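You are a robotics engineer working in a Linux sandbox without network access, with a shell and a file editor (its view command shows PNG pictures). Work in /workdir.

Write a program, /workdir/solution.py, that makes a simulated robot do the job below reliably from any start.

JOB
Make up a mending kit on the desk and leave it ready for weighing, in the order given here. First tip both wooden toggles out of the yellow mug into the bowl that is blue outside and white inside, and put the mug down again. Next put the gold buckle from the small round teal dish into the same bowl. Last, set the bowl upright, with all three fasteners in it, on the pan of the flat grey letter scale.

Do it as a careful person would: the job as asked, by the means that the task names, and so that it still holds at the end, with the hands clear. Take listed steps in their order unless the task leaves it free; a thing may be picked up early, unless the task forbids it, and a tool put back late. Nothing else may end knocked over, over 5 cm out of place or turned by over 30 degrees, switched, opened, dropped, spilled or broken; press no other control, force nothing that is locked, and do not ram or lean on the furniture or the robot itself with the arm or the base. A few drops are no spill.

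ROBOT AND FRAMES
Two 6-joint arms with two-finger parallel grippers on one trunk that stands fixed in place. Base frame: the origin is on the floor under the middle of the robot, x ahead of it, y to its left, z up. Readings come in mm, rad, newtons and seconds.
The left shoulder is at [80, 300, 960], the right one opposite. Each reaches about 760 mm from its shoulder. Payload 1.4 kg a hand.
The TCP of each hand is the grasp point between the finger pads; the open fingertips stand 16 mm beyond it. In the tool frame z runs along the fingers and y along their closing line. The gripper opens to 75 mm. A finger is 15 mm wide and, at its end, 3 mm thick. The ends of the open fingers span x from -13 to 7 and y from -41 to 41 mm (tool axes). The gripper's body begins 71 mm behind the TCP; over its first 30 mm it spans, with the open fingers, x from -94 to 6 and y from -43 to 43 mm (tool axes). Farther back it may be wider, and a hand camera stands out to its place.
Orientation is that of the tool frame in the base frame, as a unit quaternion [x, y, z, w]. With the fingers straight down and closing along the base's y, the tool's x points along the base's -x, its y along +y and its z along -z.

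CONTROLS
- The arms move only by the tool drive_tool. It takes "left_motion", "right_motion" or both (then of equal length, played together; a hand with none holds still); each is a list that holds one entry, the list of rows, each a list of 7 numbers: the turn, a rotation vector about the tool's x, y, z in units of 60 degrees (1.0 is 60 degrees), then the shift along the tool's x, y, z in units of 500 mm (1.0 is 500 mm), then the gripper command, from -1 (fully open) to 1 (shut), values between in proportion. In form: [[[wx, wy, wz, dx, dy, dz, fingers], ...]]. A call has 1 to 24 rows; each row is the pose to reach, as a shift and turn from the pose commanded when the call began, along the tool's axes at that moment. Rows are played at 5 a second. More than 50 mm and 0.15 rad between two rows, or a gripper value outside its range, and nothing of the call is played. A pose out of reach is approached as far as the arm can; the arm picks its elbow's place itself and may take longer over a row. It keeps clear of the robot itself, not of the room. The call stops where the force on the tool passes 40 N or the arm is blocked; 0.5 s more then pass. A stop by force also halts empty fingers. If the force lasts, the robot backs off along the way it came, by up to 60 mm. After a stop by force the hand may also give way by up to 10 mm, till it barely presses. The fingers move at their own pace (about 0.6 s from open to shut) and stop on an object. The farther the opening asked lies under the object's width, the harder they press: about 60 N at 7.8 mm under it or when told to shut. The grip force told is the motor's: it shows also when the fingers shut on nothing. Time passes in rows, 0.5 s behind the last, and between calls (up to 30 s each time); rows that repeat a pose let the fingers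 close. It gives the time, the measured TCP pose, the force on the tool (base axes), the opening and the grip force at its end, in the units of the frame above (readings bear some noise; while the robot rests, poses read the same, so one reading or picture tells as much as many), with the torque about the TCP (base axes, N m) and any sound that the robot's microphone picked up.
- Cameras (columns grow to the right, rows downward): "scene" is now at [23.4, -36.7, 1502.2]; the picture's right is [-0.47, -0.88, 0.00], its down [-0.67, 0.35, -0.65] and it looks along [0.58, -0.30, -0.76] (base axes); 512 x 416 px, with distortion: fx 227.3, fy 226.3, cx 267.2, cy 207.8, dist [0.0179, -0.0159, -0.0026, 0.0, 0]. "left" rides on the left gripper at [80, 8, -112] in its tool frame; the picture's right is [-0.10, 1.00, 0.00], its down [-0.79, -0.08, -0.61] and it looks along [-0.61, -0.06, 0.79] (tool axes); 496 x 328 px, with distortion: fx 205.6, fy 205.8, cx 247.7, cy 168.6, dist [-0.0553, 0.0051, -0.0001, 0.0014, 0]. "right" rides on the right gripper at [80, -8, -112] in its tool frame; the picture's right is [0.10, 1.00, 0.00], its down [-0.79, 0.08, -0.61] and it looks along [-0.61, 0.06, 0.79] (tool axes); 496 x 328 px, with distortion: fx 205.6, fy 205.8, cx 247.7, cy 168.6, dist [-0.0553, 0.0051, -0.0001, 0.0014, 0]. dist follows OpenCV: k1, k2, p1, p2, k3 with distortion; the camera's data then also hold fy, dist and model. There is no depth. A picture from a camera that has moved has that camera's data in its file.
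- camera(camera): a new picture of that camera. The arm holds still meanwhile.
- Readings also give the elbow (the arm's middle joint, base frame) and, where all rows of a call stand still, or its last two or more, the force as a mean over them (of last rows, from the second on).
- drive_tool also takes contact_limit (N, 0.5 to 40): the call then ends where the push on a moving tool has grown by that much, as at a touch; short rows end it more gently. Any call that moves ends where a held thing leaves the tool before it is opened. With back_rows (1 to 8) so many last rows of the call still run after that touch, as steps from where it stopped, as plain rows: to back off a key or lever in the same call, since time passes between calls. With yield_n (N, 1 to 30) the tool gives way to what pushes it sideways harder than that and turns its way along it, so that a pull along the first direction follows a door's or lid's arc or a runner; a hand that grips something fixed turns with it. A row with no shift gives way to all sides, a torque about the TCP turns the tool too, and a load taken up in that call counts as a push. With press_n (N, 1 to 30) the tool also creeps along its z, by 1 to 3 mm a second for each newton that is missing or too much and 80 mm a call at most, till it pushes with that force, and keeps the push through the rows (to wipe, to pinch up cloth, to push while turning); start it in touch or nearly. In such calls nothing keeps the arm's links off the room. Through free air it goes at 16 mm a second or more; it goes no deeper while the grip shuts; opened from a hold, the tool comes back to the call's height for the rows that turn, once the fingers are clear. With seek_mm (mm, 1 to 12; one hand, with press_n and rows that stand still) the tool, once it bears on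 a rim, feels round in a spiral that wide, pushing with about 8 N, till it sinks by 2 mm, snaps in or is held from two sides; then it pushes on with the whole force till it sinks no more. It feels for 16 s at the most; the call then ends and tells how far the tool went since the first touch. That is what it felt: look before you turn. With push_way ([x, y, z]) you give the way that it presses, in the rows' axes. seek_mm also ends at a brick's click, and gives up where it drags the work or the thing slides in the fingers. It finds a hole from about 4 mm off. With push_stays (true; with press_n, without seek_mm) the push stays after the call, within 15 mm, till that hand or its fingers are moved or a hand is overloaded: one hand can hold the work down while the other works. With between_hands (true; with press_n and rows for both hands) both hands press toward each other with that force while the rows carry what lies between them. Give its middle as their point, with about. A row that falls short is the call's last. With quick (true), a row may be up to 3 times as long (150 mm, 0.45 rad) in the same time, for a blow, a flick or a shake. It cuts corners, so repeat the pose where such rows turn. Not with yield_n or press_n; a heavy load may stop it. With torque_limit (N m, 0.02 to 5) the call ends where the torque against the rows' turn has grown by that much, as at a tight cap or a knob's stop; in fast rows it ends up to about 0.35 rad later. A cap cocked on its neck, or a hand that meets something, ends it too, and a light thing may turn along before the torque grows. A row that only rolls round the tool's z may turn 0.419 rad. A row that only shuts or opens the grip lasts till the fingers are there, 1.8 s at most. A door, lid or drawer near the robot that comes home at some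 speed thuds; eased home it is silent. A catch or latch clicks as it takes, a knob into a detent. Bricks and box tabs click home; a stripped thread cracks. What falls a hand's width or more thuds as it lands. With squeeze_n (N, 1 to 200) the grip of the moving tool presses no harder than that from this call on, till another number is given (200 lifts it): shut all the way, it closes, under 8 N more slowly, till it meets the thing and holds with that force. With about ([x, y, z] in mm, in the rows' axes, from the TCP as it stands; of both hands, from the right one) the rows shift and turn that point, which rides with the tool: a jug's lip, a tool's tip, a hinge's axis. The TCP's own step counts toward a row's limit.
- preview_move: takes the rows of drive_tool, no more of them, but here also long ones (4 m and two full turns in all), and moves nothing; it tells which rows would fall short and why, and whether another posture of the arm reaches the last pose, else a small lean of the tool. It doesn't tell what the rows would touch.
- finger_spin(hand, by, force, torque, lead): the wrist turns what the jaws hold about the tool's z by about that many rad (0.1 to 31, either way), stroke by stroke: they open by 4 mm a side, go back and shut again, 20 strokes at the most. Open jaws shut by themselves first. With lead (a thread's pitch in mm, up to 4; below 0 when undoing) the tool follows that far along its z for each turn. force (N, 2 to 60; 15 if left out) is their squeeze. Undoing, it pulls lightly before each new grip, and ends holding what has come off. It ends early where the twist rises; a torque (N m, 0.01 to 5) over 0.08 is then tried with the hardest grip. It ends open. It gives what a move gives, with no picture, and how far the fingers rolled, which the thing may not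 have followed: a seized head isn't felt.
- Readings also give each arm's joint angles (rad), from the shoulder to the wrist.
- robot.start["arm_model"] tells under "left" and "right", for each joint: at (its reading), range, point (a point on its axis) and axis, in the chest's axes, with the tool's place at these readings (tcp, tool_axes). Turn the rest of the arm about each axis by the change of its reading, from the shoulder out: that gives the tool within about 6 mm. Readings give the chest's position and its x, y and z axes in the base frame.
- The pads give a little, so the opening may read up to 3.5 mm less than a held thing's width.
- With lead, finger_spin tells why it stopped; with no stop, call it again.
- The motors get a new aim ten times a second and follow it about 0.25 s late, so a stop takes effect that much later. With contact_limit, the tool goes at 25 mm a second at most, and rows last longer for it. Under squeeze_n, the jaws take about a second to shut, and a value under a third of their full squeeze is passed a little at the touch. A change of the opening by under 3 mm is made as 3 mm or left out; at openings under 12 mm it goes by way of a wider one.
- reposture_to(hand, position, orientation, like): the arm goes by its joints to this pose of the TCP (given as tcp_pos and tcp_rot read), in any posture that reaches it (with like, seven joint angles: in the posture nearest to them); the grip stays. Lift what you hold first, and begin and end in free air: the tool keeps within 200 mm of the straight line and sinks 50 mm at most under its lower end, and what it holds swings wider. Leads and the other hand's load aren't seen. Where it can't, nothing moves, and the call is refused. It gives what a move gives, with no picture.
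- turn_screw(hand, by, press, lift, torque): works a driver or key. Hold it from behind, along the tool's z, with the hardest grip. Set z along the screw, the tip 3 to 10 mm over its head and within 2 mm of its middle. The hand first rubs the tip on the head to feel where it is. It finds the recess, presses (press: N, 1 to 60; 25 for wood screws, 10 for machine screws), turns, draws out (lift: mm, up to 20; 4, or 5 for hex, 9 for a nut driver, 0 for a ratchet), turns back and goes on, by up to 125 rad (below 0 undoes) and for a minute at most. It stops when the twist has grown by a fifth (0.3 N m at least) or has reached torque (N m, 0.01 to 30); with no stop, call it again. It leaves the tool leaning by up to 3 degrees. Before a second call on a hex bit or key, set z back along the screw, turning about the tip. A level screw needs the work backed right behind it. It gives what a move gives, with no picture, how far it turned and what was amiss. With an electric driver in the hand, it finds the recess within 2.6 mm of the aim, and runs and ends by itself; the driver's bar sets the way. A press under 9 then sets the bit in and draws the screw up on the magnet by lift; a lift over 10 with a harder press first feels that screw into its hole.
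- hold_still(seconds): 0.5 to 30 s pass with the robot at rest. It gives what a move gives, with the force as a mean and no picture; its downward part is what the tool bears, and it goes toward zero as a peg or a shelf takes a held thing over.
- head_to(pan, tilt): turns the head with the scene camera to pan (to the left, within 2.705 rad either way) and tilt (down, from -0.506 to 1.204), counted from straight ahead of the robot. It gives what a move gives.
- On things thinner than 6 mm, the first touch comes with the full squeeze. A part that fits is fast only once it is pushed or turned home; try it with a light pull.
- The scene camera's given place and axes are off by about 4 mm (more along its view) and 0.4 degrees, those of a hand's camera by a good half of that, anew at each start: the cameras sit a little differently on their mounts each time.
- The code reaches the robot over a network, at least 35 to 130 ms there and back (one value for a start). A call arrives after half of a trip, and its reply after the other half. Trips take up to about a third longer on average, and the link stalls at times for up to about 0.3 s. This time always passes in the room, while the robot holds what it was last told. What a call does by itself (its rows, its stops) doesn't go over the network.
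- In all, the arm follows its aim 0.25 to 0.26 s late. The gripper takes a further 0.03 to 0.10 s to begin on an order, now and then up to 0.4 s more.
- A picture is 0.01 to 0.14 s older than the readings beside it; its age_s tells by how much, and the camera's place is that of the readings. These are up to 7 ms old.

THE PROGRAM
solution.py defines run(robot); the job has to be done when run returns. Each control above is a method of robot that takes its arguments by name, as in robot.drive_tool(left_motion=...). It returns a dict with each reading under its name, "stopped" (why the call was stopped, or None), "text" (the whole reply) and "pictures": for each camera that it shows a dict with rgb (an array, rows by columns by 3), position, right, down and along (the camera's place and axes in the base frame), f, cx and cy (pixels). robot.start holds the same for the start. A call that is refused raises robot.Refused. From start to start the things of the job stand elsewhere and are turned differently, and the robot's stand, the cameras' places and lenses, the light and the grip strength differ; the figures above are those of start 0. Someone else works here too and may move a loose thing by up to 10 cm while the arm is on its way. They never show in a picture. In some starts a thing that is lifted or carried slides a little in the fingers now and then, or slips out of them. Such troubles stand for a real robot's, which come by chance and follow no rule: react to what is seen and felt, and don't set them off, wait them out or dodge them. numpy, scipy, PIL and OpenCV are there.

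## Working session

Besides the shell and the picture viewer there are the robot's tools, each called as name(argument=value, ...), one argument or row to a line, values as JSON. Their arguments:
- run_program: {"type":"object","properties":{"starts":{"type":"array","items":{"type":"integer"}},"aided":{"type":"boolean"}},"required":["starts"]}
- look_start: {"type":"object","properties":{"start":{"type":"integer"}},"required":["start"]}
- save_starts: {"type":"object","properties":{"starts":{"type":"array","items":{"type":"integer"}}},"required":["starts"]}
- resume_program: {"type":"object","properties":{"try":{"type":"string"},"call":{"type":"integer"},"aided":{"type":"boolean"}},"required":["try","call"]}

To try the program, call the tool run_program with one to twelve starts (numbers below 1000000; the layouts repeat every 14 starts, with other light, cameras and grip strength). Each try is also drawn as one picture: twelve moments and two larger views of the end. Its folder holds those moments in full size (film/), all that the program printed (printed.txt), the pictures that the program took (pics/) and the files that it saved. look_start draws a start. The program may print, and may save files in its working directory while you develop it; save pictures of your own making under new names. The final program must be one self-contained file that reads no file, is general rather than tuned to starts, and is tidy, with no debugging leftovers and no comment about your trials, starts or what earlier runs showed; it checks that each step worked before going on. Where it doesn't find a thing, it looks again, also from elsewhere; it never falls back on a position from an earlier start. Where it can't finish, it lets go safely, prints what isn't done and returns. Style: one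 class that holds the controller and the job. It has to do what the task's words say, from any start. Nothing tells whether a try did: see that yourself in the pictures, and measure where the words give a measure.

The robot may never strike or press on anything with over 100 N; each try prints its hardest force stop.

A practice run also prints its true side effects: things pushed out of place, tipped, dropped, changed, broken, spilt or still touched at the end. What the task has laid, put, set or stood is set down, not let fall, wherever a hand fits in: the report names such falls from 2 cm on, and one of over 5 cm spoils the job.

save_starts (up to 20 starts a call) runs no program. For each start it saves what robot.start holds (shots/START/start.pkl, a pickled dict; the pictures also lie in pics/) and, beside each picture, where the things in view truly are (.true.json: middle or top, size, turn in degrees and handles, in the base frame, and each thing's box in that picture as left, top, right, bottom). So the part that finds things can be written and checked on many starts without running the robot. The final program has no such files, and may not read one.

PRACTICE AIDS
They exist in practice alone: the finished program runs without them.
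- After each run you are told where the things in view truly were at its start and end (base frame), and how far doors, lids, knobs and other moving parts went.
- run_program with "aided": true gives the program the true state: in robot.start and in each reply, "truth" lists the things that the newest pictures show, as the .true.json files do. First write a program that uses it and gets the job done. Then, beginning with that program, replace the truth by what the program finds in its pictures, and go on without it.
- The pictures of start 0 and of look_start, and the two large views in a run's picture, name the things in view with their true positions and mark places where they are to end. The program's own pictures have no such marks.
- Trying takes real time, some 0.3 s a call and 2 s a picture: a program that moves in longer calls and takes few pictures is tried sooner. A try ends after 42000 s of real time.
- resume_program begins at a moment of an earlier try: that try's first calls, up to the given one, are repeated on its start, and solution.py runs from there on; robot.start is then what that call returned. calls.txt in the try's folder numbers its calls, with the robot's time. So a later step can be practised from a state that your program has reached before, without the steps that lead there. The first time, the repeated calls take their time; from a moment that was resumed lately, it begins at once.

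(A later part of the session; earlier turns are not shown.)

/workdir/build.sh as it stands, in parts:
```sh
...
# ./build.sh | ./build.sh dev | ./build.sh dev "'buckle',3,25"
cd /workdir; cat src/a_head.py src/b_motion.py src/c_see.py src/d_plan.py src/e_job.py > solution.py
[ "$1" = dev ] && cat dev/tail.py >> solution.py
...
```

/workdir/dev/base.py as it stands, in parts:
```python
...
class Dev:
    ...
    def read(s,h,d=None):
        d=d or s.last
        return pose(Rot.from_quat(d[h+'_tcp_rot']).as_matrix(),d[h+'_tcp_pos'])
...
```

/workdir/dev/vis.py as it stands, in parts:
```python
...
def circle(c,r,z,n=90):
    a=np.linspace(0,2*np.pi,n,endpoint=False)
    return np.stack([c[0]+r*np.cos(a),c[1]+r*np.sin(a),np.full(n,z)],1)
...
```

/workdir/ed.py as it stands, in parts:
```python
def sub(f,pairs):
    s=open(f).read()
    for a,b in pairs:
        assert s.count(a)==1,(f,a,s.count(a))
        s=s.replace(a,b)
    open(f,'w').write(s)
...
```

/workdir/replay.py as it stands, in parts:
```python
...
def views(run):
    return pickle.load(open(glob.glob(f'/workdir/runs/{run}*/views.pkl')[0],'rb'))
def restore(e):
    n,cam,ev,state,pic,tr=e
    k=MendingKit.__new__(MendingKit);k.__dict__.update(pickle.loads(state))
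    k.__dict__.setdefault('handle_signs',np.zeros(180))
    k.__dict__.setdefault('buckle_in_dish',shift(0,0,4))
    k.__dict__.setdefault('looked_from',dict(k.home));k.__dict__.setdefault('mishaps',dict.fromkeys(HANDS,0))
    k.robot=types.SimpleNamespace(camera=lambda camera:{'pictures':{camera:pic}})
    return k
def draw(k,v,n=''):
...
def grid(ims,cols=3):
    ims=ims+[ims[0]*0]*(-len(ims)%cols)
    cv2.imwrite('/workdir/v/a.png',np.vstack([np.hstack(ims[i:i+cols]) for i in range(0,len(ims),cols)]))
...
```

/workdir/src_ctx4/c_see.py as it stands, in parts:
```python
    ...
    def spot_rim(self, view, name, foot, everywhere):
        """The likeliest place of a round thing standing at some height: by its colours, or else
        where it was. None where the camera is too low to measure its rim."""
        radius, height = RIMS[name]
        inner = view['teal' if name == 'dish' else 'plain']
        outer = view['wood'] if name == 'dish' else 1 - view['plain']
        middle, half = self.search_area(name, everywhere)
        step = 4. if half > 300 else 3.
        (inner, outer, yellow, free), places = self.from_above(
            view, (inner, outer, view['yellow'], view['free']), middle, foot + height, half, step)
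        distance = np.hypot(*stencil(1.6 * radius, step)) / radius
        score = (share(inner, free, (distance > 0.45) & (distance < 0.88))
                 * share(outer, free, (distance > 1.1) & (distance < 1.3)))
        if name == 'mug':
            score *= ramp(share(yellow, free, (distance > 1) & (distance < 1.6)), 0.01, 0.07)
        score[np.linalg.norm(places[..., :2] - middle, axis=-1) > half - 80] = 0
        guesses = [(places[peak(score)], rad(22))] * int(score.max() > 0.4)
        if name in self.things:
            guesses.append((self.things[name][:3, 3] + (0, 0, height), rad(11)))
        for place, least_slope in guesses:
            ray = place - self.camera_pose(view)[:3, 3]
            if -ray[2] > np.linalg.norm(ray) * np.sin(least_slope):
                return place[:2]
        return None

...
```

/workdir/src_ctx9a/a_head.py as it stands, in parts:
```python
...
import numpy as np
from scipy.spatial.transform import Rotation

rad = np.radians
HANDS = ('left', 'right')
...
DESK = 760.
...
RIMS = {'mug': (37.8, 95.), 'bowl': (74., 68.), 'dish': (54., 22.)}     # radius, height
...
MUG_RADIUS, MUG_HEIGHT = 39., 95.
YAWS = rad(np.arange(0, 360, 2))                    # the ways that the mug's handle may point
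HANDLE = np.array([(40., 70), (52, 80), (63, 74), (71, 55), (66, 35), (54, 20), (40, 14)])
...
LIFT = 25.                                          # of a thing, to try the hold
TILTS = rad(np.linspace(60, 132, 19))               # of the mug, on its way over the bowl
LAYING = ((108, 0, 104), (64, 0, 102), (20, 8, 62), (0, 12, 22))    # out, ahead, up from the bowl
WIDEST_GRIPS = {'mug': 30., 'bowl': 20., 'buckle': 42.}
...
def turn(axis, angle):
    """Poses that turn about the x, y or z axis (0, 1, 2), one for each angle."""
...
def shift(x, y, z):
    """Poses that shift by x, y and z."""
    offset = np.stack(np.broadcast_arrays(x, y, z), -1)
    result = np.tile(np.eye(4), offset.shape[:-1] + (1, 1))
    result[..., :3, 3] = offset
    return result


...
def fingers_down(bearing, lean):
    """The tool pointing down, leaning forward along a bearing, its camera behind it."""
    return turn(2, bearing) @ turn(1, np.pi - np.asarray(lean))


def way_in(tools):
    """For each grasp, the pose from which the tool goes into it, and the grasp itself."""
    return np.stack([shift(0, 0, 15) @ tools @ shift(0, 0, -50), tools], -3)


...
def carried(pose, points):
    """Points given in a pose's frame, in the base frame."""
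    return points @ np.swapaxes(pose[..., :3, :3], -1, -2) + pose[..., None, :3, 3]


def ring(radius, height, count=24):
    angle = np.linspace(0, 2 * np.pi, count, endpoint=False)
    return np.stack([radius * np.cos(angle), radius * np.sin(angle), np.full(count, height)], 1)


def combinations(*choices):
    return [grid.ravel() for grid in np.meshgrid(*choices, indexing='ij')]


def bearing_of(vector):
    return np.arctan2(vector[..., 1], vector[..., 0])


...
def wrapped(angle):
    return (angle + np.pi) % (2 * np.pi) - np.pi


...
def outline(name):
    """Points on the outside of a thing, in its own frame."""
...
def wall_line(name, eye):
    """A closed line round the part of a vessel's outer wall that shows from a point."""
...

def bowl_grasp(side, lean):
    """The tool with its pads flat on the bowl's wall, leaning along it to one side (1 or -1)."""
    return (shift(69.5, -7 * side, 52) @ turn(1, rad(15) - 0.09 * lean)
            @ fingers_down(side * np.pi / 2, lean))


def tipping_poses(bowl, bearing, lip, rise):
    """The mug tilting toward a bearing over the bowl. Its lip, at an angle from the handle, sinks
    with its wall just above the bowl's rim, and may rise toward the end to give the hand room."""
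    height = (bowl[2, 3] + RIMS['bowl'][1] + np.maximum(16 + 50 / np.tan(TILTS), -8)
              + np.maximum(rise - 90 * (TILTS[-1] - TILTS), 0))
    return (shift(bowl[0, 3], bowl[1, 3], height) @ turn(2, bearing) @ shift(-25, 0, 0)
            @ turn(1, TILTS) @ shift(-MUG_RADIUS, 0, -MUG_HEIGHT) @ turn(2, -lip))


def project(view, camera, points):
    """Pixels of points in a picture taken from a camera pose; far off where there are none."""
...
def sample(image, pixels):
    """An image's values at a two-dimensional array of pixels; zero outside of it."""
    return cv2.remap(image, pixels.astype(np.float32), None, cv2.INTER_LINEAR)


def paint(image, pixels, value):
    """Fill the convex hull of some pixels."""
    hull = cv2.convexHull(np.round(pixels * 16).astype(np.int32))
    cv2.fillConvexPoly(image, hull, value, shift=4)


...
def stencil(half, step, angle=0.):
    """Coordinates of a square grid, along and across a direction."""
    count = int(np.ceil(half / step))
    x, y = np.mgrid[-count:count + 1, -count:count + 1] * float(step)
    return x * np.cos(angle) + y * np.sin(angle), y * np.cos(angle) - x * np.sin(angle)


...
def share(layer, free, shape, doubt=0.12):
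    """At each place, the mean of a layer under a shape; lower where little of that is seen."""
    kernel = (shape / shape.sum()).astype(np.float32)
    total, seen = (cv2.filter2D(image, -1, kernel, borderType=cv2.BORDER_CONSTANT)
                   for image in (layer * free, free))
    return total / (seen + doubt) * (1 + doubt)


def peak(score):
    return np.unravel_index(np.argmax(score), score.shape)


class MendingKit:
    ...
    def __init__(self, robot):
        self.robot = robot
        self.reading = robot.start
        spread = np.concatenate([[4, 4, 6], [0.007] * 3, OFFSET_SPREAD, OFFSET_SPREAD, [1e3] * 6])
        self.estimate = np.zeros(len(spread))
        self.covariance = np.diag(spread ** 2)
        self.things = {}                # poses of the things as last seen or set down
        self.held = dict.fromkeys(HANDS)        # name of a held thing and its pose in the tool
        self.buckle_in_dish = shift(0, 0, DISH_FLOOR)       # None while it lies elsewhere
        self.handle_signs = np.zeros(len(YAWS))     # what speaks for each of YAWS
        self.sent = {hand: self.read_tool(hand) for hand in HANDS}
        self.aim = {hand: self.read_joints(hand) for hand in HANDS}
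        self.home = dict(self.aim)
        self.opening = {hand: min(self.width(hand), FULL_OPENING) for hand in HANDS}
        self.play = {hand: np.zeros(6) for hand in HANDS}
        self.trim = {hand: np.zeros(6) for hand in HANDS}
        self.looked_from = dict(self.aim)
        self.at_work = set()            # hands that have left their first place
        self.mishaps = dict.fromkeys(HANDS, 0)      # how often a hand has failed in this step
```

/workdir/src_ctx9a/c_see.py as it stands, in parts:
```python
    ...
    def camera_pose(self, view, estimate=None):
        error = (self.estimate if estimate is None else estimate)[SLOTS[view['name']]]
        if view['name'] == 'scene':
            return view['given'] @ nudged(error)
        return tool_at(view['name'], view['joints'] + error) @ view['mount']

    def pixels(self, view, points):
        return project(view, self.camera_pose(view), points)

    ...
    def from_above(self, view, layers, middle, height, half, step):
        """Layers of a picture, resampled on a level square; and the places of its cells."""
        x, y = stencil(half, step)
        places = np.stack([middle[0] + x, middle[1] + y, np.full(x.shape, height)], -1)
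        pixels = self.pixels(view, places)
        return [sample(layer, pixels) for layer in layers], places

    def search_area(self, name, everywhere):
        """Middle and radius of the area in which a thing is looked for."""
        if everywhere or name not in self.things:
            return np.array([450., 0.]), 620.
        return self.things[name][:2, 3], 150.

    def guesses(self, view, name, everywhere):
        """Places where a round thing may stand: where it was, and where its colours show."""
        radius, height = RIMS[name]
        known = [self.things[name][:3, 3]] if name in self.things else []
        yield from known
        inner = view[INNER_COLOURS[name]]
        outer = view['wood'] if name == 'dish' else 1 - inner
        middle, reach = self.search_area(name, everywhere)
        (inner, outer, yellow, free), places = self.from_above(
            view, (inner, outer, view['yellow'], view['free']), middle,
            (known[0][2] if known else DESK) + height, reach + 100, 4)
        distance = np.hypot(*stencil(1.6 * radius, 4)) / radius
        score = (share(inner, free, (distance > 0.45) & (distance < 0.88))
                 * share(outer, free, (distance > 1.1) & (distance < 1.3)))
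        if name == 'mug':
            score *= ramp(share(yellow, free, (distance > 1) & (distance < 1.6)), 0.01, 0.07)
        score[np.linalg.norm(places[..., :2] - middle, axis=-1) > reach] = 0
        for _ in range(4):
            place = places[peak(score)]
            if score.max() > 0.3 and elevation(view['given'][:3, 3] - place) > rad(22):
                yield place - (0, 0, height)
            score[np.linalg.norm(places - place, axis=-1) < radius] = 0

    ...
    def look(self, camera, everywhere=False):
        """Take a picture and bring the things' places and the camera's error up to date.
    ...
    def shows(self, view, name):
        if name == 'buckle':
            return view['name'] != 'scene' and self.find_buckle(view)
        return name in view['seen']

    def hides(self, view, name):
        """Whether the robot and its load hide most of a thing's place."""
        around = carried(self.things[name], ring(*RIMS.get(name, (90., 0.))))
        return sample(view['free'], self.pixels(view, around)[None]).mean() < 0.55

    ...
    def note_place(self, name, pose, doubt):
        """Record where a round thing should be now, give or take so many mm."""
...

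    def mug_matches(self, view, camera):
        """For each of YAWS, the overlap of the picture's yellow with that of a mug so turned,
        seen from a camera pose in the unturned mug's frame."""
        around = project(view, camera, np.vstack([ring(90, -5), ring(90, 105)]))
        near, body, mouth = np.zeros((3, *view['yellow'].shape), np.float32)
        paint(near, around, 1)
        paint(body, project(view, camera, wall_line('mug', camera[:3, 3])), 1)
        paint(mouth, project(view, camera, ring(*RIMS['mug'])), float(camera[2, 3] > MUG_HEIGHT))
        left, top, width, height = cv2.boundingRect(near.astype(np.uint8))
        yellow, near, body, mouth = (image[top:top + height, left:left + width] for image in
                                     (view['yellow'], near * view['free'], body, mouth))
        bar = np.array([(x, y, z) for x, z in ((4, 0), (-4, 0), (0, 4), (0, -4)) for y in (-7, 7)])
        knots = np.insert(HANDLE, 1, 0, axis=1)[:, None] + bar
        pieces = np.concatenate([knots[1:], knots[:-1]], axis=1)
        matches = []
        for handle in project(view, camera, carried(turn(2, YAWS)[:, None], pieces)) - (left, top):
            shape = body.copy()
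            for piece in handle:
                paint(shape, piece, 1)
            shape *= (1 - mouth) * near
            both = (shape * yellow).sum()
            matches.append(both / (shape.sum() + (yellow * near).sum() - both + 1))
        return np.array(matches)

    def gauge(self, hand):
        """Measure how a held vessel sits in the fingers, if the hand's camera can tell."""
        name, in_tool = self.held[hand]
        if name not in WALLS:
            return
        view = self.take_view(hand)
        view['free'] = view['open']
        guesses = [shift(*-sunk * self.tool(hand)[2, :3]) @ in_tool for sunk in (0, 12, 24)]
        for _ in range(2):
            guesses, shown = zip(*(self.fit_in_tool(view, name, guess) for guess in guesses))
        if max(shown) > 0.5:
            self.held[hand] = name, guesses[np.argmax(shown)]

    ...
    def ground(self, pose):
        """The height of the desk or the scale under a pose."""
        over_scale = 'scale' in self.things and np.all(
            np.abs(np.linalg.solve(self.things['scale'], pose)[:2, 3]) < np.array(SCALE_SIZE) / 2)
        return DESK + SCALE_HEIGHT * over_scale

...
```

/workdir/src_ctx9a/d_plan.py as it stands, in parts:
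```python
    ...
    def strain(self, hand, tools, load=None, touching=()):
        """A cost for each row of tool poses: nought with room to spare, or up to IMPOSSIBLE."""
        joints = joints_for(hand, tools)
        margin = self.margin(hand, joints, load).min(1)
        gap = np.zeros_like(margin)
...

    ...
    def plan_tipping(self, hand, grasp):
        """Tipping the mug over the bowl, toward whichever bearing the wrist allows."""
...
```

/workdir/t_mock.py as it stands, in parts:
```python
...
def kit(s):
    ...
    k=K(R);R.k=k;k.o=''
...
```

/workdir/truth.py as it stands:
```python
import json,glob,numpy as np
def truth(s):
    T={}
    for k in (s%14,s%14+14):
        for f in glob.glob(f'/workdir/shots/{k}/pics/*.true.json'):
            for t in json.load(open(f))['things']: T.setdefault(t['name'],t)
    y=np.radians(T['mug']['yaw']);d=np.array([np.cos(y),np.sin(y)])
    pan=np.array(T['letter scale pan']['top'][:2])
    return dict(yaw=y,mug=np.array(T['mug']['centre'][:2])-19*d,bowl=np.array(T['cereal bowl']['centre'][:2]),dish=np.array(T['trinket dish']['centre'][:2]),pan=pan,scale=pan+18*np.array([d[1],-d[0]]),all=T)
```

```bash
cd /workdir && cat > t_tmp.py <<'E'
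from t_mock import *
import t_mock
k=kit(4);M=k.things['mug']
for dx in(0,30):
 for yaw in (-90,-105,-120,-135,-150,-165,180,165,150,135,120):
  k.things['mug']=shift(M[0,3]+dx,M[1,3],760)@turn(2,rad(yaw));o=f'{dx} {yaw}'
  for lean in(46,52):
    g=shift(66,0,61)@fingers_down(np.pi,rad(lean))
    c,t=k.plan_tipping('left',g);m=t@np.linalg.inv(g)
    o+='  | grasp %.1f tip %.1f bearing %.0f lipz %.0f'%(k.strain('left',way_in(k.things['mug']@g)[None],None,['mug'])[0],c,np.degrees(bearing_of(m[0][:,2])),carried(m[-1],ring(39,95))[:,2].min()-760)
  print(o)
E
python t_tmp.py; grep -n "PICK\|look.*mug\|fingers left 0" runs/029_start167/log.txt | head -12 | cut -c1-150
```

```text
0 -90  | grasp 106.0 tip 107.6 bearing 180 lipz 60  | grasp 106.0 tip 4.2 bearing 100 lipz 60
0 -105  | grasp 106.0 tip 107.7 bearing 180 lipz 60  | grasp 106.0 tip 4.2 bearing 100 lipz 60
0 -120  | grasp 106.0 tip 107.8 bearing 180 lipz 60  | grasp 106.0 tip 4.1 bearing 100 lipz 60
0 -135  | grasp 0.2 tip 107.8 bearing 180 lipz 60  | grasp 0.4 tip 4.0 bearing 100 lipz 60
0 -150  | grasp 103.0 tip 107.9 bearing 180 lipz 60  | grasp 103.0 tip 4.1 bearing -110 lipz 60
0 -165  | grasp 103.0 tip 107.9 bearing -160 lipz 60  | grasp 103.0 tip 4.0 bearing -110 lipz 60
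0 180  | grasp 103.0 tip 107.8 bearing -160 lipz 60  | grasp 103.0 tip 4.0 bearing -110 lipz 60
0 165  | grasp 103.0 tip 107.8 bearing -160 lipz 60  | grasp 103.0 tip 3.9 bearing -110 lipz 60
0 150  | grasp 0.0 tip 107.7 bearing -160 lipz 60  | grasp 0.2 tip 3.8 bearing -110 lipz 60
0 135  | grasp 0.0 tip 107.6 bearing -160 lipz 60  | grasp 0.1 tip 3.8 bearing -110 lipz 60
0 120  | grasp 2.0 tip 107.6 bearing -170 lipz 60  | grasp 0.4 tip 3.8 bearing -110 lipz 60
30 -90  | grasp 106.0 tip 107.8 bearing 180 lipz 60  | grasp 106.0 tip 4.3 bearing 100 lipz 60
30 -105  | grasp 106.0 tip 107.9 bearing 180 lipz 60  | grasp 106.0 tip 4.3 bearing 100 lipz 60
30 -120  | grasp 106.0 tip 108.0 bearing 180 lipz 60  | grasp 106.0 tip 4.3 bearing 100 lipz 60
30 -135  | grasp 0.0 tip 108.0 bearing 180 lipz 60  | grasp 0.1 tip 4.2 bearing 100 lipz 60
30 -150  | grasp 103.0 tip 108.1 bearing 170 lipz 60  | grasp 103.0 tip 4.2 bearing -110 lipz 60
30 -165  | grasp 103.0 tip 108.1 bearing -160 lipz 60  | grasp 103.0 tip 4.2 bearing -110 lipz 60
30 180  | grasp 103.0 tip 108.0 bearing -160 lipz 60  | grasp 103.0 tip 4.1 bearing -110 lipz 60
30 165  | grasp 103.0 tip 108.0 bearing -160 lipz 60  | grasp 103.0 tip 4.1 bearing -110 lipz 60
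30 150  | grasp 0.0 tip 107.9 bearing -160 lipz 60  | grasp 0.1 tip 4.0 bearing -110 lipz 60
30 135  | grasp 0.0 tip 107.8 bearing -160 lipz 60  | grasp 0.1 tip 4.0 bearing -110 lipz 60
30 120  | grasp 106.0 tip 107.9 bearing -170 lipz 60  | grasp 106.0 tip 4.1 bearing -110 lipz 60
1:#1 look scene: bowl[-0.  7.] dish[0. 8.] mug[0. 6.]+3deg scale[1. 8.] (scale 0.93) (mugness 0.83)
2:PICK mug t 0.0
4:#4 look left: bowl[6. 2.] mug[2. 2.]-1deg (mugness 0.92)
6:#7 look scene: mug[2. 3.]+1deg scale[ 8. 36.] (scale 0.74) (mugness 0.82)
7:#8 look left: mug[1. 4.]+1deg (mugness 0.94)
10:#14 look left: mug[1. 3.]+1deg (mugness 0.90)
12:#16 fingers left 0 -> 11.0 err [ 0.8 -0.3  1.1] -> [-0.4 -3.   2.2] F [-3.9, 3.0, 2.0]
29:#38 look left: bowl[1. 5.] mug[2. 2.]+5deg (mugness 0.91)
33:#42 look left: bowl[1. 5.] mug[-1.  5.]+5deg (mugness 0.85)
35:PICK mug t 70.1
36:#44 look left: bowl[1. 4.] mug[-0.  4.]+3deg (mugness 0.92)
38:#50 look scene: bowl[1. 4.] dish[1. 5.] mug[0. 3.]+3deg scale[ 3. 41.] (scale 0.90) (mugness 0.80)
```

```bash
cd /workdir && cat > t_tmp.py <<'E'
from replay import *
ims=[]
for f in sorted(glob.glob('runs/0[23]*/views.pkl')):
    run=f.split('/')[1];V=views(run);o=[]
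    for e in V:
        t={x['name']:x for x in e[5] or []}.get('mug')
        if t and t.get('tilt',0)>20 and e[2]!='gauge' and t['centre'][2]>700:
            k=restore(e)
            if not any(k.held.values()):o.append((e,t))
    if o:
        print(run,[(e[0],e[1][0]) for e,t in o][:12],len(o),{a:b for a,b in o[0][1].items() if a!='box'})
        print('   ',[(x['name'],x['centre']) for x in o[0][0][5] if 'toggle' in x['name'] or 'bowl' in x['name']])
        sc=[e for e,t in o if e[1]=='scene'][:1]+[e for e,t in o if e[1]!='scene' and not e[2]][:2]
        ims+=[cv2.copyMakeBorder(e[4]['rgb'][:,:,::-1],0,416-e[4]['rgb'].shape[0],0,512-e[4]['rgb'].shape[1],cv2.BORDER_CONSTANT) for e in sc]
grid(ims[:12])
E
python t_tmp.py
```

```text
023_start128 [(28, 's'), (29, 'l'), (30, 'r'), (32, 's'), (34, 's'), (36, 's'), (38, 's'), (42, 's'), (43, 'l'), (48, 's'), (49, 'r'), (54, 'r')] 88 {'name': 'mug', 'centre': [478.0, -203.0, 790.0], 'size': [116.0, 78.0, 95.0], 'yaw': 154.0, 'tilt': 89, 'foot_top_z': [729.0, 852.0], 'handles': [[432.0, -189.0, 767.0]]}
    [('cereal bowl', [411.0, -40.0, 794.0])]
032_start175 [(35, 's'), (38, 'l')] 2 {'name': 'mug', 'centre': [679.0, -156.0, 791.0], 'size': [116.0, 78.0, 95.0], 'yaw': -106.0, 'tilt': 89, 'foot_top_z': [729.0, 852.0], 'handles': [[673.0, -204.0, 767.0]]}
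    [('cereal bowl', [461.0, 8.0, 794.0])]
032_start177 [(40, 'r'), (41, 's')] 2 {'name': 'mug', 'centre': [561.0, -55.0, 817.0], 'size': [116.0, 78.0, 95.0], 'yaw': -174.0, 'tilt': 21, 'foot_top_z': [749.0, 885.0], 'handles': [[508.0, -61.0, 807.0]]}
    [('cereal bowl', [544.0, -72.0, 808.0])]
032_start178 [(24, 's'), (27, 'l')] 2 {'name': 'mug', 'centre': [390.0, -133.0, 802.0], 'size': [116.0, 78.0, 95.0], 'yaw': -147.0, 'tilt': 57, 'foot_top_z': [718.0, 886.0], 'handles': [[350.0, -153.0, 771.0]]}
    [('cereal bowl', [433.0, -15.0, 794.0]), ('wooden toggle', [421.0, -134.0, 782.0])]
```

View /workdir/v/a.png

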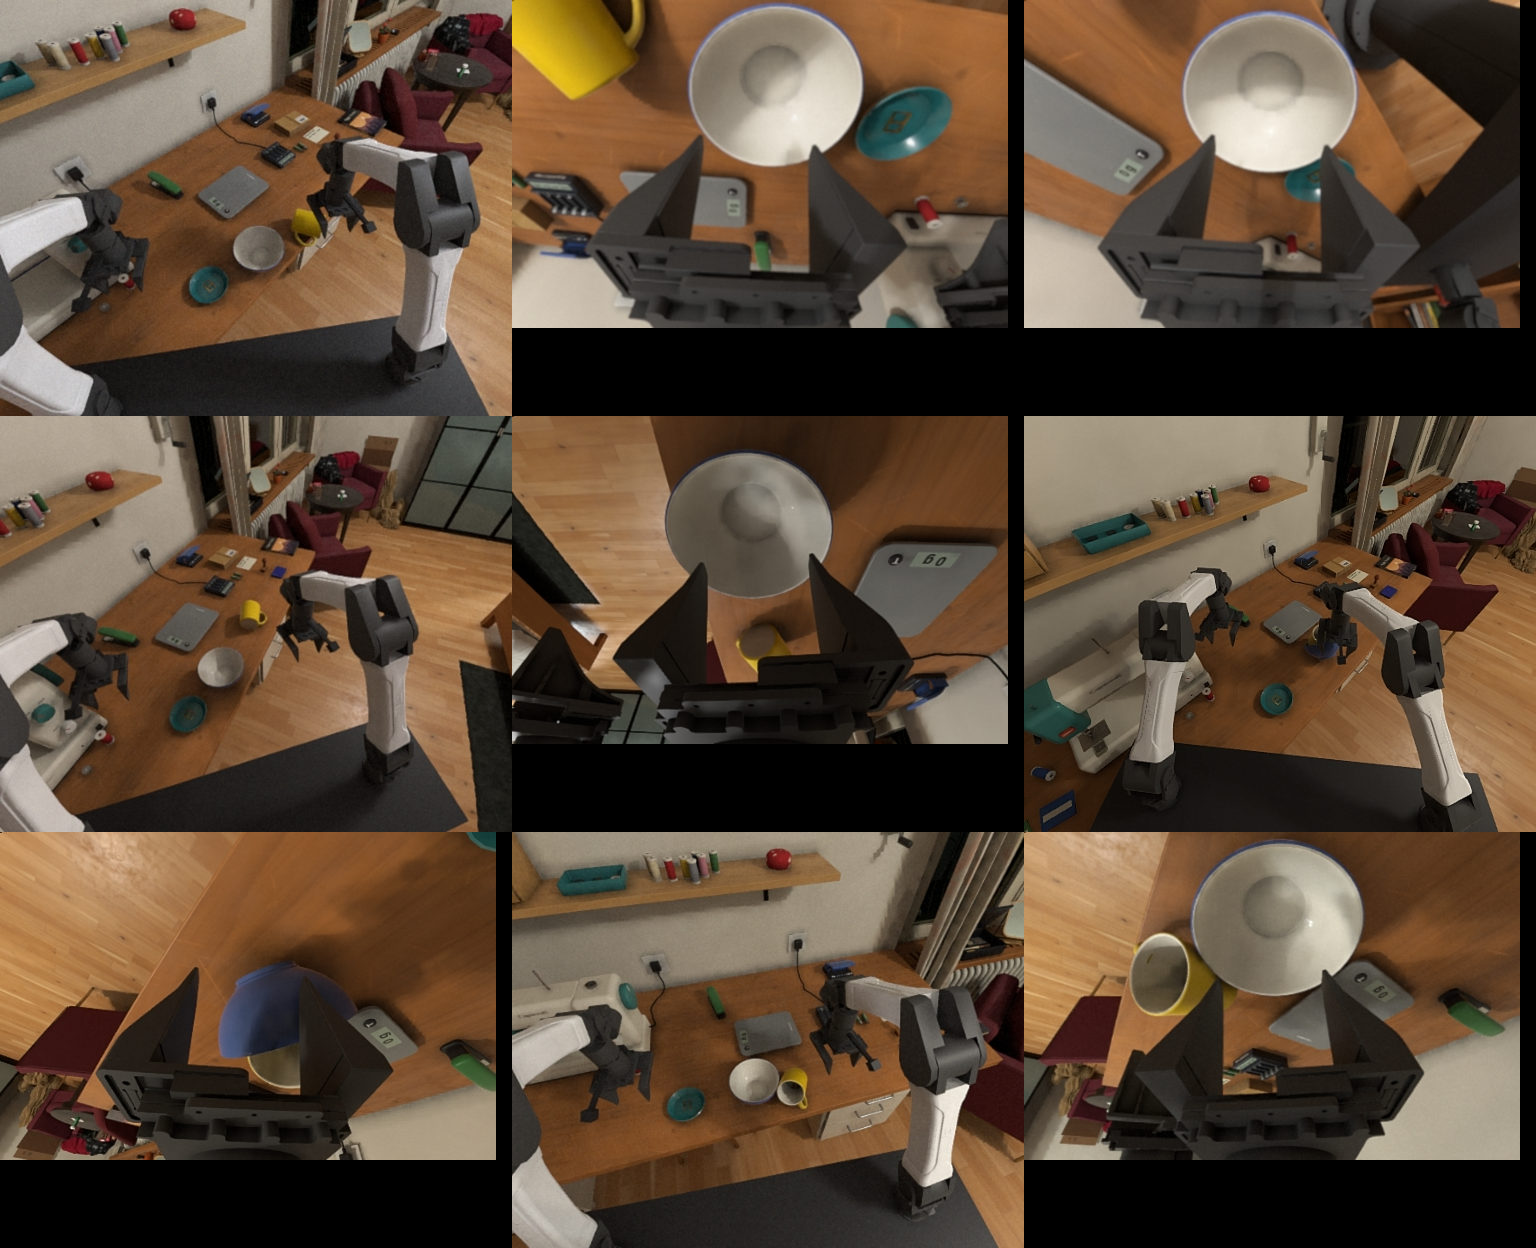

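```bash
cd /workdir && cat > t_tmp.py <<'E'
from ed import sub
sub('src/a_head.py',[
("TILTS = rad(np.linspace(60, 132, 19))               # of the mug, on its way over the bowl\n",
 "FIRST_TILT, LAST_TILT = rad(60), rad(132)           # of the mug, on its way over the bowl\n"),
("from scipy.spatial.transform","from scipy.optimize import minimize\nfrom scipy.spatial.transform"),
('''def bowl_grasp(side, lean):''','''def handle_grasp(lean):
    """The tool with its pads on the sides of the mug's handle, leaning toward the mug."""
    return shift(66, 0, 61) @ fingers_down(np.pi, lean)


def rim_grasp(side, lean):
    """The tool with its pads on the mug's wall, leaning along it to one side (1 or -1)."""
    return shift(37.5, 0, 81) @ fingers_down(side * np.pi / 2, lean)


def bowl_grasp(side, lean):'''),
('''def tipping_poses(bowl, bearing, lip, rise):
    """The mug tilting toward a bearing over the bowl. Its lip, at an angle from the handle, sinks
    with its wall just above the bowl's rim, and may rise toward the end to give the hand room."""
    height = (bowl[2, 3] + RIMS['bowl'][1] + np.maximum(16 + 50 / np.tan(TILTS), -8)
              + np.maximum(rise - 90 * (TILTS[-1] - TILTS), 0))
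    return (shift(bowl[0, 3], bowl[1, 3], height) @ turn(2, bearing) @ shift(-25, 0, 0)
            @ turn(1, TILTS) @ shift(-MUG_RADIUS, 0, -MUG_HEIGHT) @ turn(2, -lip))
''','''def tipping_poses(bowl, bearing, lip, rise, last):
    """The mug tilting toward a bearing over the bowl. Its lip, at an angle from the handle, sinks
    with its wall just above the bowl's rim, and may rise toward the end to give the hand room."""
    tilts = FIRST_TILT + (last - FIRST_TILT) * np.linspace(0, 1, 19)
    height = (bowl[2, 3] + RIMS['bowl'][1] + np.maximum(16 + 50 / np.tan(tilts), -8)
              + np.maximum(rise - 90 * (last - tilts), 0))
    return (shift(bowl[0, 3], bowl[1, 3], height) @ turn(2, bearing) @ shift(-25, 0, 0)
            @ turn(1, tilts) @ shift(-MUG_RADIUS, 0, -MUG_HEIGHT) @ turn(2, -lip))


def fallen_pose(x, y, bearing, tilt, roll):
    """The mug resting on the desk with its middle over a place, tilted toward a bearing."""
    height = MUG_RADIUS * abs(np.sin(tilt)) + MUG_HEIGHT / 2 * abs(np.cos(tilt))
    return (shift(x, y, DESK + height) @ turn(2, bearing) @ turn(1, tilt) @ turn(2, roll)
            @ shift(0, 0, -MUG_HEIGHT / 2))


def upright(pose):
    return pose[2, 2] > np.cos(rad(25))
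'''),
("        self.held = dict.fromkeys(HANDS) ","        self.places = {}                # poses of the things where they are to be put back\n        self.held = dict.fromkeys(HANDS) "),
])
s=open('src/c_see.py').read()
a=s.index('    def mug_matches');b=s.index('    def gauge')
s=s[:a]+'''    def mug_matches(self, view, camera, yaws=YAWS):
        """For each yaw, the overlap of the picture's colours with those of a mug so turned, seen
        from a camera pose in the unturned mug's frame. Its mouth is plain, its base is not."""
        around = project(view, camera, np.vstack([ring(90, -20), ring(90, MUG_HEIGHT + 20)]))
        near, body, end = np.zeros((3, *view['yellow'].shape), np.float32)
        level = np.clip(camera[2, 3], 0, MUG_HEIGHT)
        paint(near, around, 1)
        paint(body, project(view, camera, wall_line('mug', camera[:3, 3])), 1)
        paint(end, project(view, camera, ring(RIMS['mug'][0], level)), float(level != camera[2, 3]))
        left, top, width, height = cv2.boundingRect(near.astype(np.uint8))
        yellow, plain, free, near, body, end = (
            image[top:top + height, left:left + width]
            for image in (view['yellow'], view['plain'], view['free'], near, body, end))
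        mouth, plain = (end * free).sum() * (level > 0), (plain * end * free).sum()
        bar = np.array([(x, y, z) for x, z in ((4, 0), (-4, 0), (0, 4), (0, -4)) for y in (-7, 7)])
        knots = np.insert(HANDLE, 1, 0, axis=1)[:, None] + bar
        pieces = np.concatenate([knots[1:], knots[:-1]], axis=1)
        matches = []
        for handle in project(view, camera, carried(turn(2, yaws)[:, None], pieces)) - (left, top):
            shape = body.copy()
            for piece in handle:
                paint(shape, piece, 1)
            shape *= (1 - end) * free
            both = (shape * yellow).sum() + min(mouth, plain)
            either = shape.sum() + (yellow * near * free).sum() + mouth + plain - both
            matches.append(both / (either + 1))
        return np.array(matches)

    def find_fallen_mug(self, view):
        """Look for the mug lying on the desk or propped up, where most yellow shows."""
        middle, reach = self.search_area('mug', everywhere=True)
        (yellow, free), places = self.from_above(
            view, (view['yellow'], view['free']), middle, DESK + MUG_RADIUS, reach, 4)
        score = share(yellow, free, np.hypot(*stencil(50, 4)) < 50)
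        if score.max() < 0.4:
            return False
        camera, steps = self.camera_pose(view), np.diag([15, 15, 0.3, 0.2, 0.4])

        def misfit(values):
            seen_from = np.linalg.solve(fallen_pose(*values), camera)
            return 0.05 * abs(np.cos(values[3])) - self.mug_matches(view, seen_from, [0.])[0]

        starts = [min(([*places[peak(score)][:2], bearing, tilt, roll] for tilt in rad([50, 90])
                       for roll in rad([-65, 65, 180])), key=misfit)
                  for bearing in rad(np.arange(0, 360, 45))]
        for kept in (8, 4, 2):
            starts = sorted((minimize(misfit, start, method='Nelder-Mead', options={
                'initial_simplex': np.vstack([start, start + steps]), 'maxfev': 90}).x
                for start in starts[:kept]), key=misfit)
        pose = fallen_pose(*starts[0])
        view['fallen'] = [(round(misfit(s), 2), s[:2].round(), np.degrees(wrapped(s[2:])).round()) for s in starts]
        if misfit(starts[0]) > -0.7 or upright(pose) or self.hides(view, 'mug', pose):
            return False
        self.note_place('mug', pose, 10.)
        self.things['mug'] = pose
        return True

'''+s[b:]
open('src/c_see.py','w').write(s)
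sub('src/c_see.py',[
('''    def hides(self, view, name):
        """Whether the robot and its load hide most of a thing's place."""
        around = carried(self.things[name], ring(*RIMS.get(name, (90., 0.))))
''','''    def hides(self, view, name, pose):
        """Whether the robot and its load hide most of a thing in some pose."""
        around = carried(pose, ring(*RIMS.get(name, (90., 0.))))
'''),
("        return name in view['seen']\n","        return name in view['seen'] or name == 'mug' and self.find_fallen_mug(view)\n"),
('''        known = [self.things[name][:3, 3]] if name in self.things else []
        yield from known
''','''        foot = DESK
        if name in self.things:
            foot = min(self.things[name][2, 3], self.ground(self.things[name]))
            yield np.r_[self.things[name][:2, 3], foot]
'''),
('''            view, (inner, outer, view['yellow'], view['free']), middle,
            (known[0][2] if known else DESK) + height, reach + 100, 4)''',
'''            view, (inner, outer, view['yellow'], view['free']), middle, foot + height,
            reach + 100, 4)'''),
])
E
python t_tmp.py
sed -i "s/k.__dict__.setdefault('looked_from',dict(k.home));/k.__dict__.setdefault('looked_from',dict(k.home));k.__dict__.setdefault('places',{});/" replay.py
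cat > t_fall.py <<'E'
from replay import *
ims=[]
for run in sys.argv[1:]:
    V=views(run);n=0
    for e in V:
        t={x['name']:x for x in e[5] or []}.get('mug')
        if t and t.get('tilt',0)>20 and e[2]!='gauge' and t['centre'][2]>700 and n<16:
            k=restore(e)
            if any(k.held.values()):continue
            n+=1;v=k.look(e[1],e[2]);t0=time.time();r=k.find_fallen_mug(v)
            print(run,e[0],e[1],'UP' if 'mug' in v['seen'] else '',r,'%.1fs'%(time.time()-t0),' '.join(f'{a:.2f}{b}{c}' for a,b,c in v.get('fallen',[])),((k.things['mug']@shift(19,0,47.5))[:3,3]-t['centre']).round() if r else '',t['tilt'])
            if r:
                im=draw(k,v,e[0])
                for q in k.pixels(v,carried(k.things['mug'],outline('mug'))):cv2.circle(im,tuple(int(round(a)) for a in q),1,(255,0,0),-1)
                ims.append(im)
grid(ims[:3]+ims[-3:])
E
python t_fall.py 023_start128 032_start177 032_start175 032_start178
```

```text
023_start128 28 scene  False 0.6s -0.88[ 473. -216.][-119.   91.  -32.] -0.88[ 473. -216.][-120.   90.  -33.]  89
023_start128 29 left  False 0.0s   89
023_start128 30 right  True 0.8s -0.93[ 471. -215.][-116.   91.  -56.] -0.86[ 472. -214.][-117.   93.   69.] [-21.  -5.  -1.] 89
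023_start128 32 scene  True 0.6s -0.86[ 471. -215.][63. 98. 83.] -0.83[ 482. -208.][-103.   93.  -71.] [-24.  -4.  13.] 89
023_start128 34 scene  False 0.6s -0.90[ 478. -210.][-123.   89.  -35.] -0.90[ 481. -210.][-118.   90.  -38.]  89
023_start128 36 scene  False 0.6s -0.90[ 480. -212.][-120.   87.  -30.] -0.90[ 484. -211.][-113.   90.  -76.]  89
023_start128 38 scene  False 0.6s -0.93[ 482. -210.][-116.   92.  -36.] -0.92[ 480. -211.][-124.   92.  -35.]  89
023_start128 42 scene  False 0.6s -0.88[ 481. -211.][-121.   90.  -32.] -0.86[ 478. -213.][63. 97. 82.]  89
023_start128 43 left  True 0.6s -0.79[ 489. -237.][-152.   90.   77.] -0.79[ 482. -240.][ 16.  91. -55.] [ 20. -50.   5.] 89
023_start128 48 scene  True 0.6s -0.88[ 485. -209.][-114.   91.  -40.] -0.87[ 487. -210.][-115.   91.  -74.] [-4. -1. -4.] 89
023_start128 49 right  False 0.6s -0.94[ 482. -217.][-118.   90.  -60.] -0.73[ 497. -203.][-21.  79.  43.]  89
023_start128 54 right  False 0.7s -0.97[ 477. -215.][-120.   87.  -38.] -0.97[ 475. -216.][57. 94. 31.]  89
023_start128 56 right  False 0.0s   89
023_start128 58 right  True 0.7s -0.93[ 478. -213.][-118.   87.  -69.] -0.89[ 475. -213.][59. 95. 77.] [-16.  -2.   4.] 89
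023_start128 60 right  False 0.8s -0.98[ 473. -220.][61. 93.  7.] -0.98[ 477. -218.][-118.   91.  -16.]  89
023_start128 61 scene  True 0.6s -0.75[ 475. -206.][74. 96. 92.] -0.72[ 446. -202.][-160.   91. -134.] [-22.   2.  15.] 89
032_start177 40 right  False 0.0s   21
032_start177 41 scene  False 0.0s   21
032_start175 35 scene  True 0.6s -0.90[ 669. -142.][-23.  76. -44.] -0.79[ 680. -148.][-105.  103.   89.] [-12.   1.   5.] 89
032_start175 38 left  False 0.0s   89
032_start178 24 scene  True 0.6s -0.86[ 396. -124.][151.  63.  41.] -0.76[ 397. -124.][148.  63. 162.] [-6.  1.  1.] 57
032_start178 27 left  True 0.8s -0.90[419. -67.][103.  55. 160.] -0.85[ 418. -151.][ 155.   68. -159.] [24. 54. 32.] 57
```

```bash
cd /workdir && cat > t_tmp.py <<'E'
from ed import sub
sub('src/a_head.py',[
('''def fallen_pose(x, y, bearing, tilt, roll):
    """The mug resting on the desk with its middle over a place, tilted toward a bearing."""
    height = MUG_RADIUS * abs(np.sin(tilt)) + MUG_HEIGHT / 2 * abs(np.cos(tilt))
''','''def fallen_pose(x, y, bearing, tilt, side):
    """The mug with its middle over a place, tilted toward a bearing. It rests on the desk, and
    so does its handle, on one side (1 or -1)."""
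    tilt = np.clip(tilt, rad(45), rad(90))
    roll = side * (np.arccos(min((MUG_RADIUS + 38 / np.tan(tilt)) / 75, 1)) + rad(6))
    height = MUG_RADIUS * np.sin(tilt) + MUG_HEIGHT / 2 * np.cos(tilt)
''')])
s=open('src/c_see.py').read()
a=s.index('        camera, steps = self.camera_pose');b=s.index('    def gauge')
s=s[:a]+'''        camera, (x, y, _) = self.camera_pose(view), places[peak(score)]
        steps = np.eye(6, 5, -1) * (15, 15, 0.3, -0.2, 0)

        def misfit(values):
            return -self.mug_matches(view, np.linalg.solve(fallen_pose(*values), camera), [0.])[0]

        guesses = np.transpose(combinations(x, y, rad(np.arange(0, 360, 30)), rad([55, 90]), (-1, 1)))
        for kept in (10, 5, 2):
            guesses = [minimize(misfit, guess, method='Nelder-Mead',
                                options={'initial_simplex': guess + steps, 'maxfev': 70}).x
                       for guess in sorted(guesses, key=misfit)[:kept]]
        best = min(guesses, key=misfit)
        pose = fallen_pose(*best)
        view['fallen'] = [(round(misfit(s), 2), s[:2].round(), np.degrees(wrapped(s[2:])).round()) for s in sorted(guesses, key=misfit)]
        view['part'] = self.part_in_view(view, carried(pose, outline('mug')))
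        if misfit(best) > -0.75 or self.part_in_view(view, carried(pose, outline('mug'))) < 0.55:
            return False
        self.note_place('mug', pose, 10.)
        self.things['mug'] = pose
        return True

'''+s[b:]
open('src/c_see.py','w').write(s)
sub('src/c_see.py',[
('''    def hides(self, view, name, pose):
        """Whether the robot and its load hide most of a thing in some pose."""
        around = carried(pose, ring(*RIMS.get(name, (90., 0.))))
        return sample(view['free'], self.pixels(view, around)[None]).mean() < 0.55
''','''    def part_in_view(self, view, points):
        return sample(view['free'], self.pixels(view, points)[None]).mean()

    def hides(self, view, name):
        """Whether the robot and its load hide most of a thing's place."""
        around = carried(self.things[name], ring(*RIMS.get(name, (90., 0.))))
        return self.part_in_view(view, around) < 0.55
''')])
E
python t_tmp.py
sed -i "s/,t\['tilt'\])$/,t['tilt'],'part %.2f'%v.get('part',0))/" t_fall.py
python t_fall.py 023_start128 032_start177 032_start175 032_start178
```

```text
023_start128 28 scene  True 0.6s -0.85[ 478. -217.][-116.   90.  -57.] -0.85[ 478. -217.][-115.   93.  -57.] [-16.  -7.   1.] 89 part 0.62
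023_start128 29 left  False 0.0s   89 part 0.00
023_start128 30 right  True 0.7s -0.84[ 460. -198.][150.  57.  57.] -0.82[ 468. -205.][83. 76. 57.] [-31.  -0.  16.] 89 part 0.55
023_start128 32 scene  True 0.6s -0.86[ 478. -215.][-118.   87.  -57.] -0.85[ 482. -212.][-109.   90.  -57.] [-15.  -4.   3.] 89 part 0.62
023_start128 34 scene  True 0.6s -0.87[ 483. -210.][-115.   89.  -57.] -0.87[ 484. -210.][-115.   96.  -57.] [-10.   0.   2.] 89 part 0.65
023_start128 36 scene  False 0.6s -0.88[ 485. -212.][-113.   88.  -57.] -0.88[ 483. -212.][-112.   88.  -57.]  89 part 0.47
023_start128 38 scene  True 0.6s -0.89[ 484. -212.][-118.   90.  -57.] -0.89[ 486. -212.][-115.  106.  -57.] [-9. -1.  1.] 89 part 0.60
023_start128 42 scene  True 0.6s -0.85[ 481. -212.][-122.   85.  -57.] -0.83[ 484. -211.][65. 91. 57.] [-11.  -1.   4.] 89 part 0.64
023_start128 43 left  True 0.6s -0.79[ 486. -238.][-157.  105.   57.] -0.79[ 490. -235.][-149.   96.   57.] [ 15. -51.   1.] 89 part 0.97
023_start128 48 scene  True 0.7s -0.87[ 486. -211.][-116.   99.  -57.] -0.87[ 486. -211.][-118.   92.  -57.] [-7. -1.  1.] 89 part 1.00
023_start128 49 right  False 0.7s -0.74[ 484. -220.][ 68. 111.  57.] -0.74[ 495. -203.][-21.  79.  57.]  89 part 0.63
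023_start128 54 right  False 0.7s -0.96[ 472. -216.][-122.   81.  -57.] -0.96[ 474. -216.][-121.   82.  -57.]  89 part 0.52
023_start128 56 right  False 0.0s   89 part 0.00
023_start128 58 right  True 0.8s -0.93[ 479. -215.][-116.   88.  -57.] -0.92[ 480. -216.][-115.   92.  -57.] [-14.  -4.   2.] 89 part 0.86
023_start128 60 right  False 0.8s -0.98[ 477. -218.][-119.  112.  -57.] -0.98[ 477. -218.][-120.   92.  -57.]  89 part 0.14
023_start128 61 scene  False 0.7s -0.75[ 484. -209.][-113.   92.  -57.] -0.72[ 483. -212.][65. 92. 57.]  89 part 0.59
032_start177 40 right  False 0.0s   21 part 0.00
032_start177 41 scene  False 0.0s   21 part 0.00
032_start175 35 scene  True 0.6s -0.87[ 669. -141.][-22.  78. -57.] -0.87[ 670. -140.][-20.  78. -57.] [-14.  -0.   7.] 89 part 1.00
032_start175 38 left  False 0.0s   89 part 0.00
032_start178 24 scene  True 0.6s -0.88[ 395. -125.][149.  62.  57.] -0.88[ 396. -125.][149.  62.  57.] [-7.  1.  3.] 57 part 1.00
032_start178 27 left  True 0.8s -0.87[ 417. -148.][155.  66.  57.] -0.87[ 415. -148.][154.  66.  57.] [ 16. -25.   1.] 57 part 0.68
```

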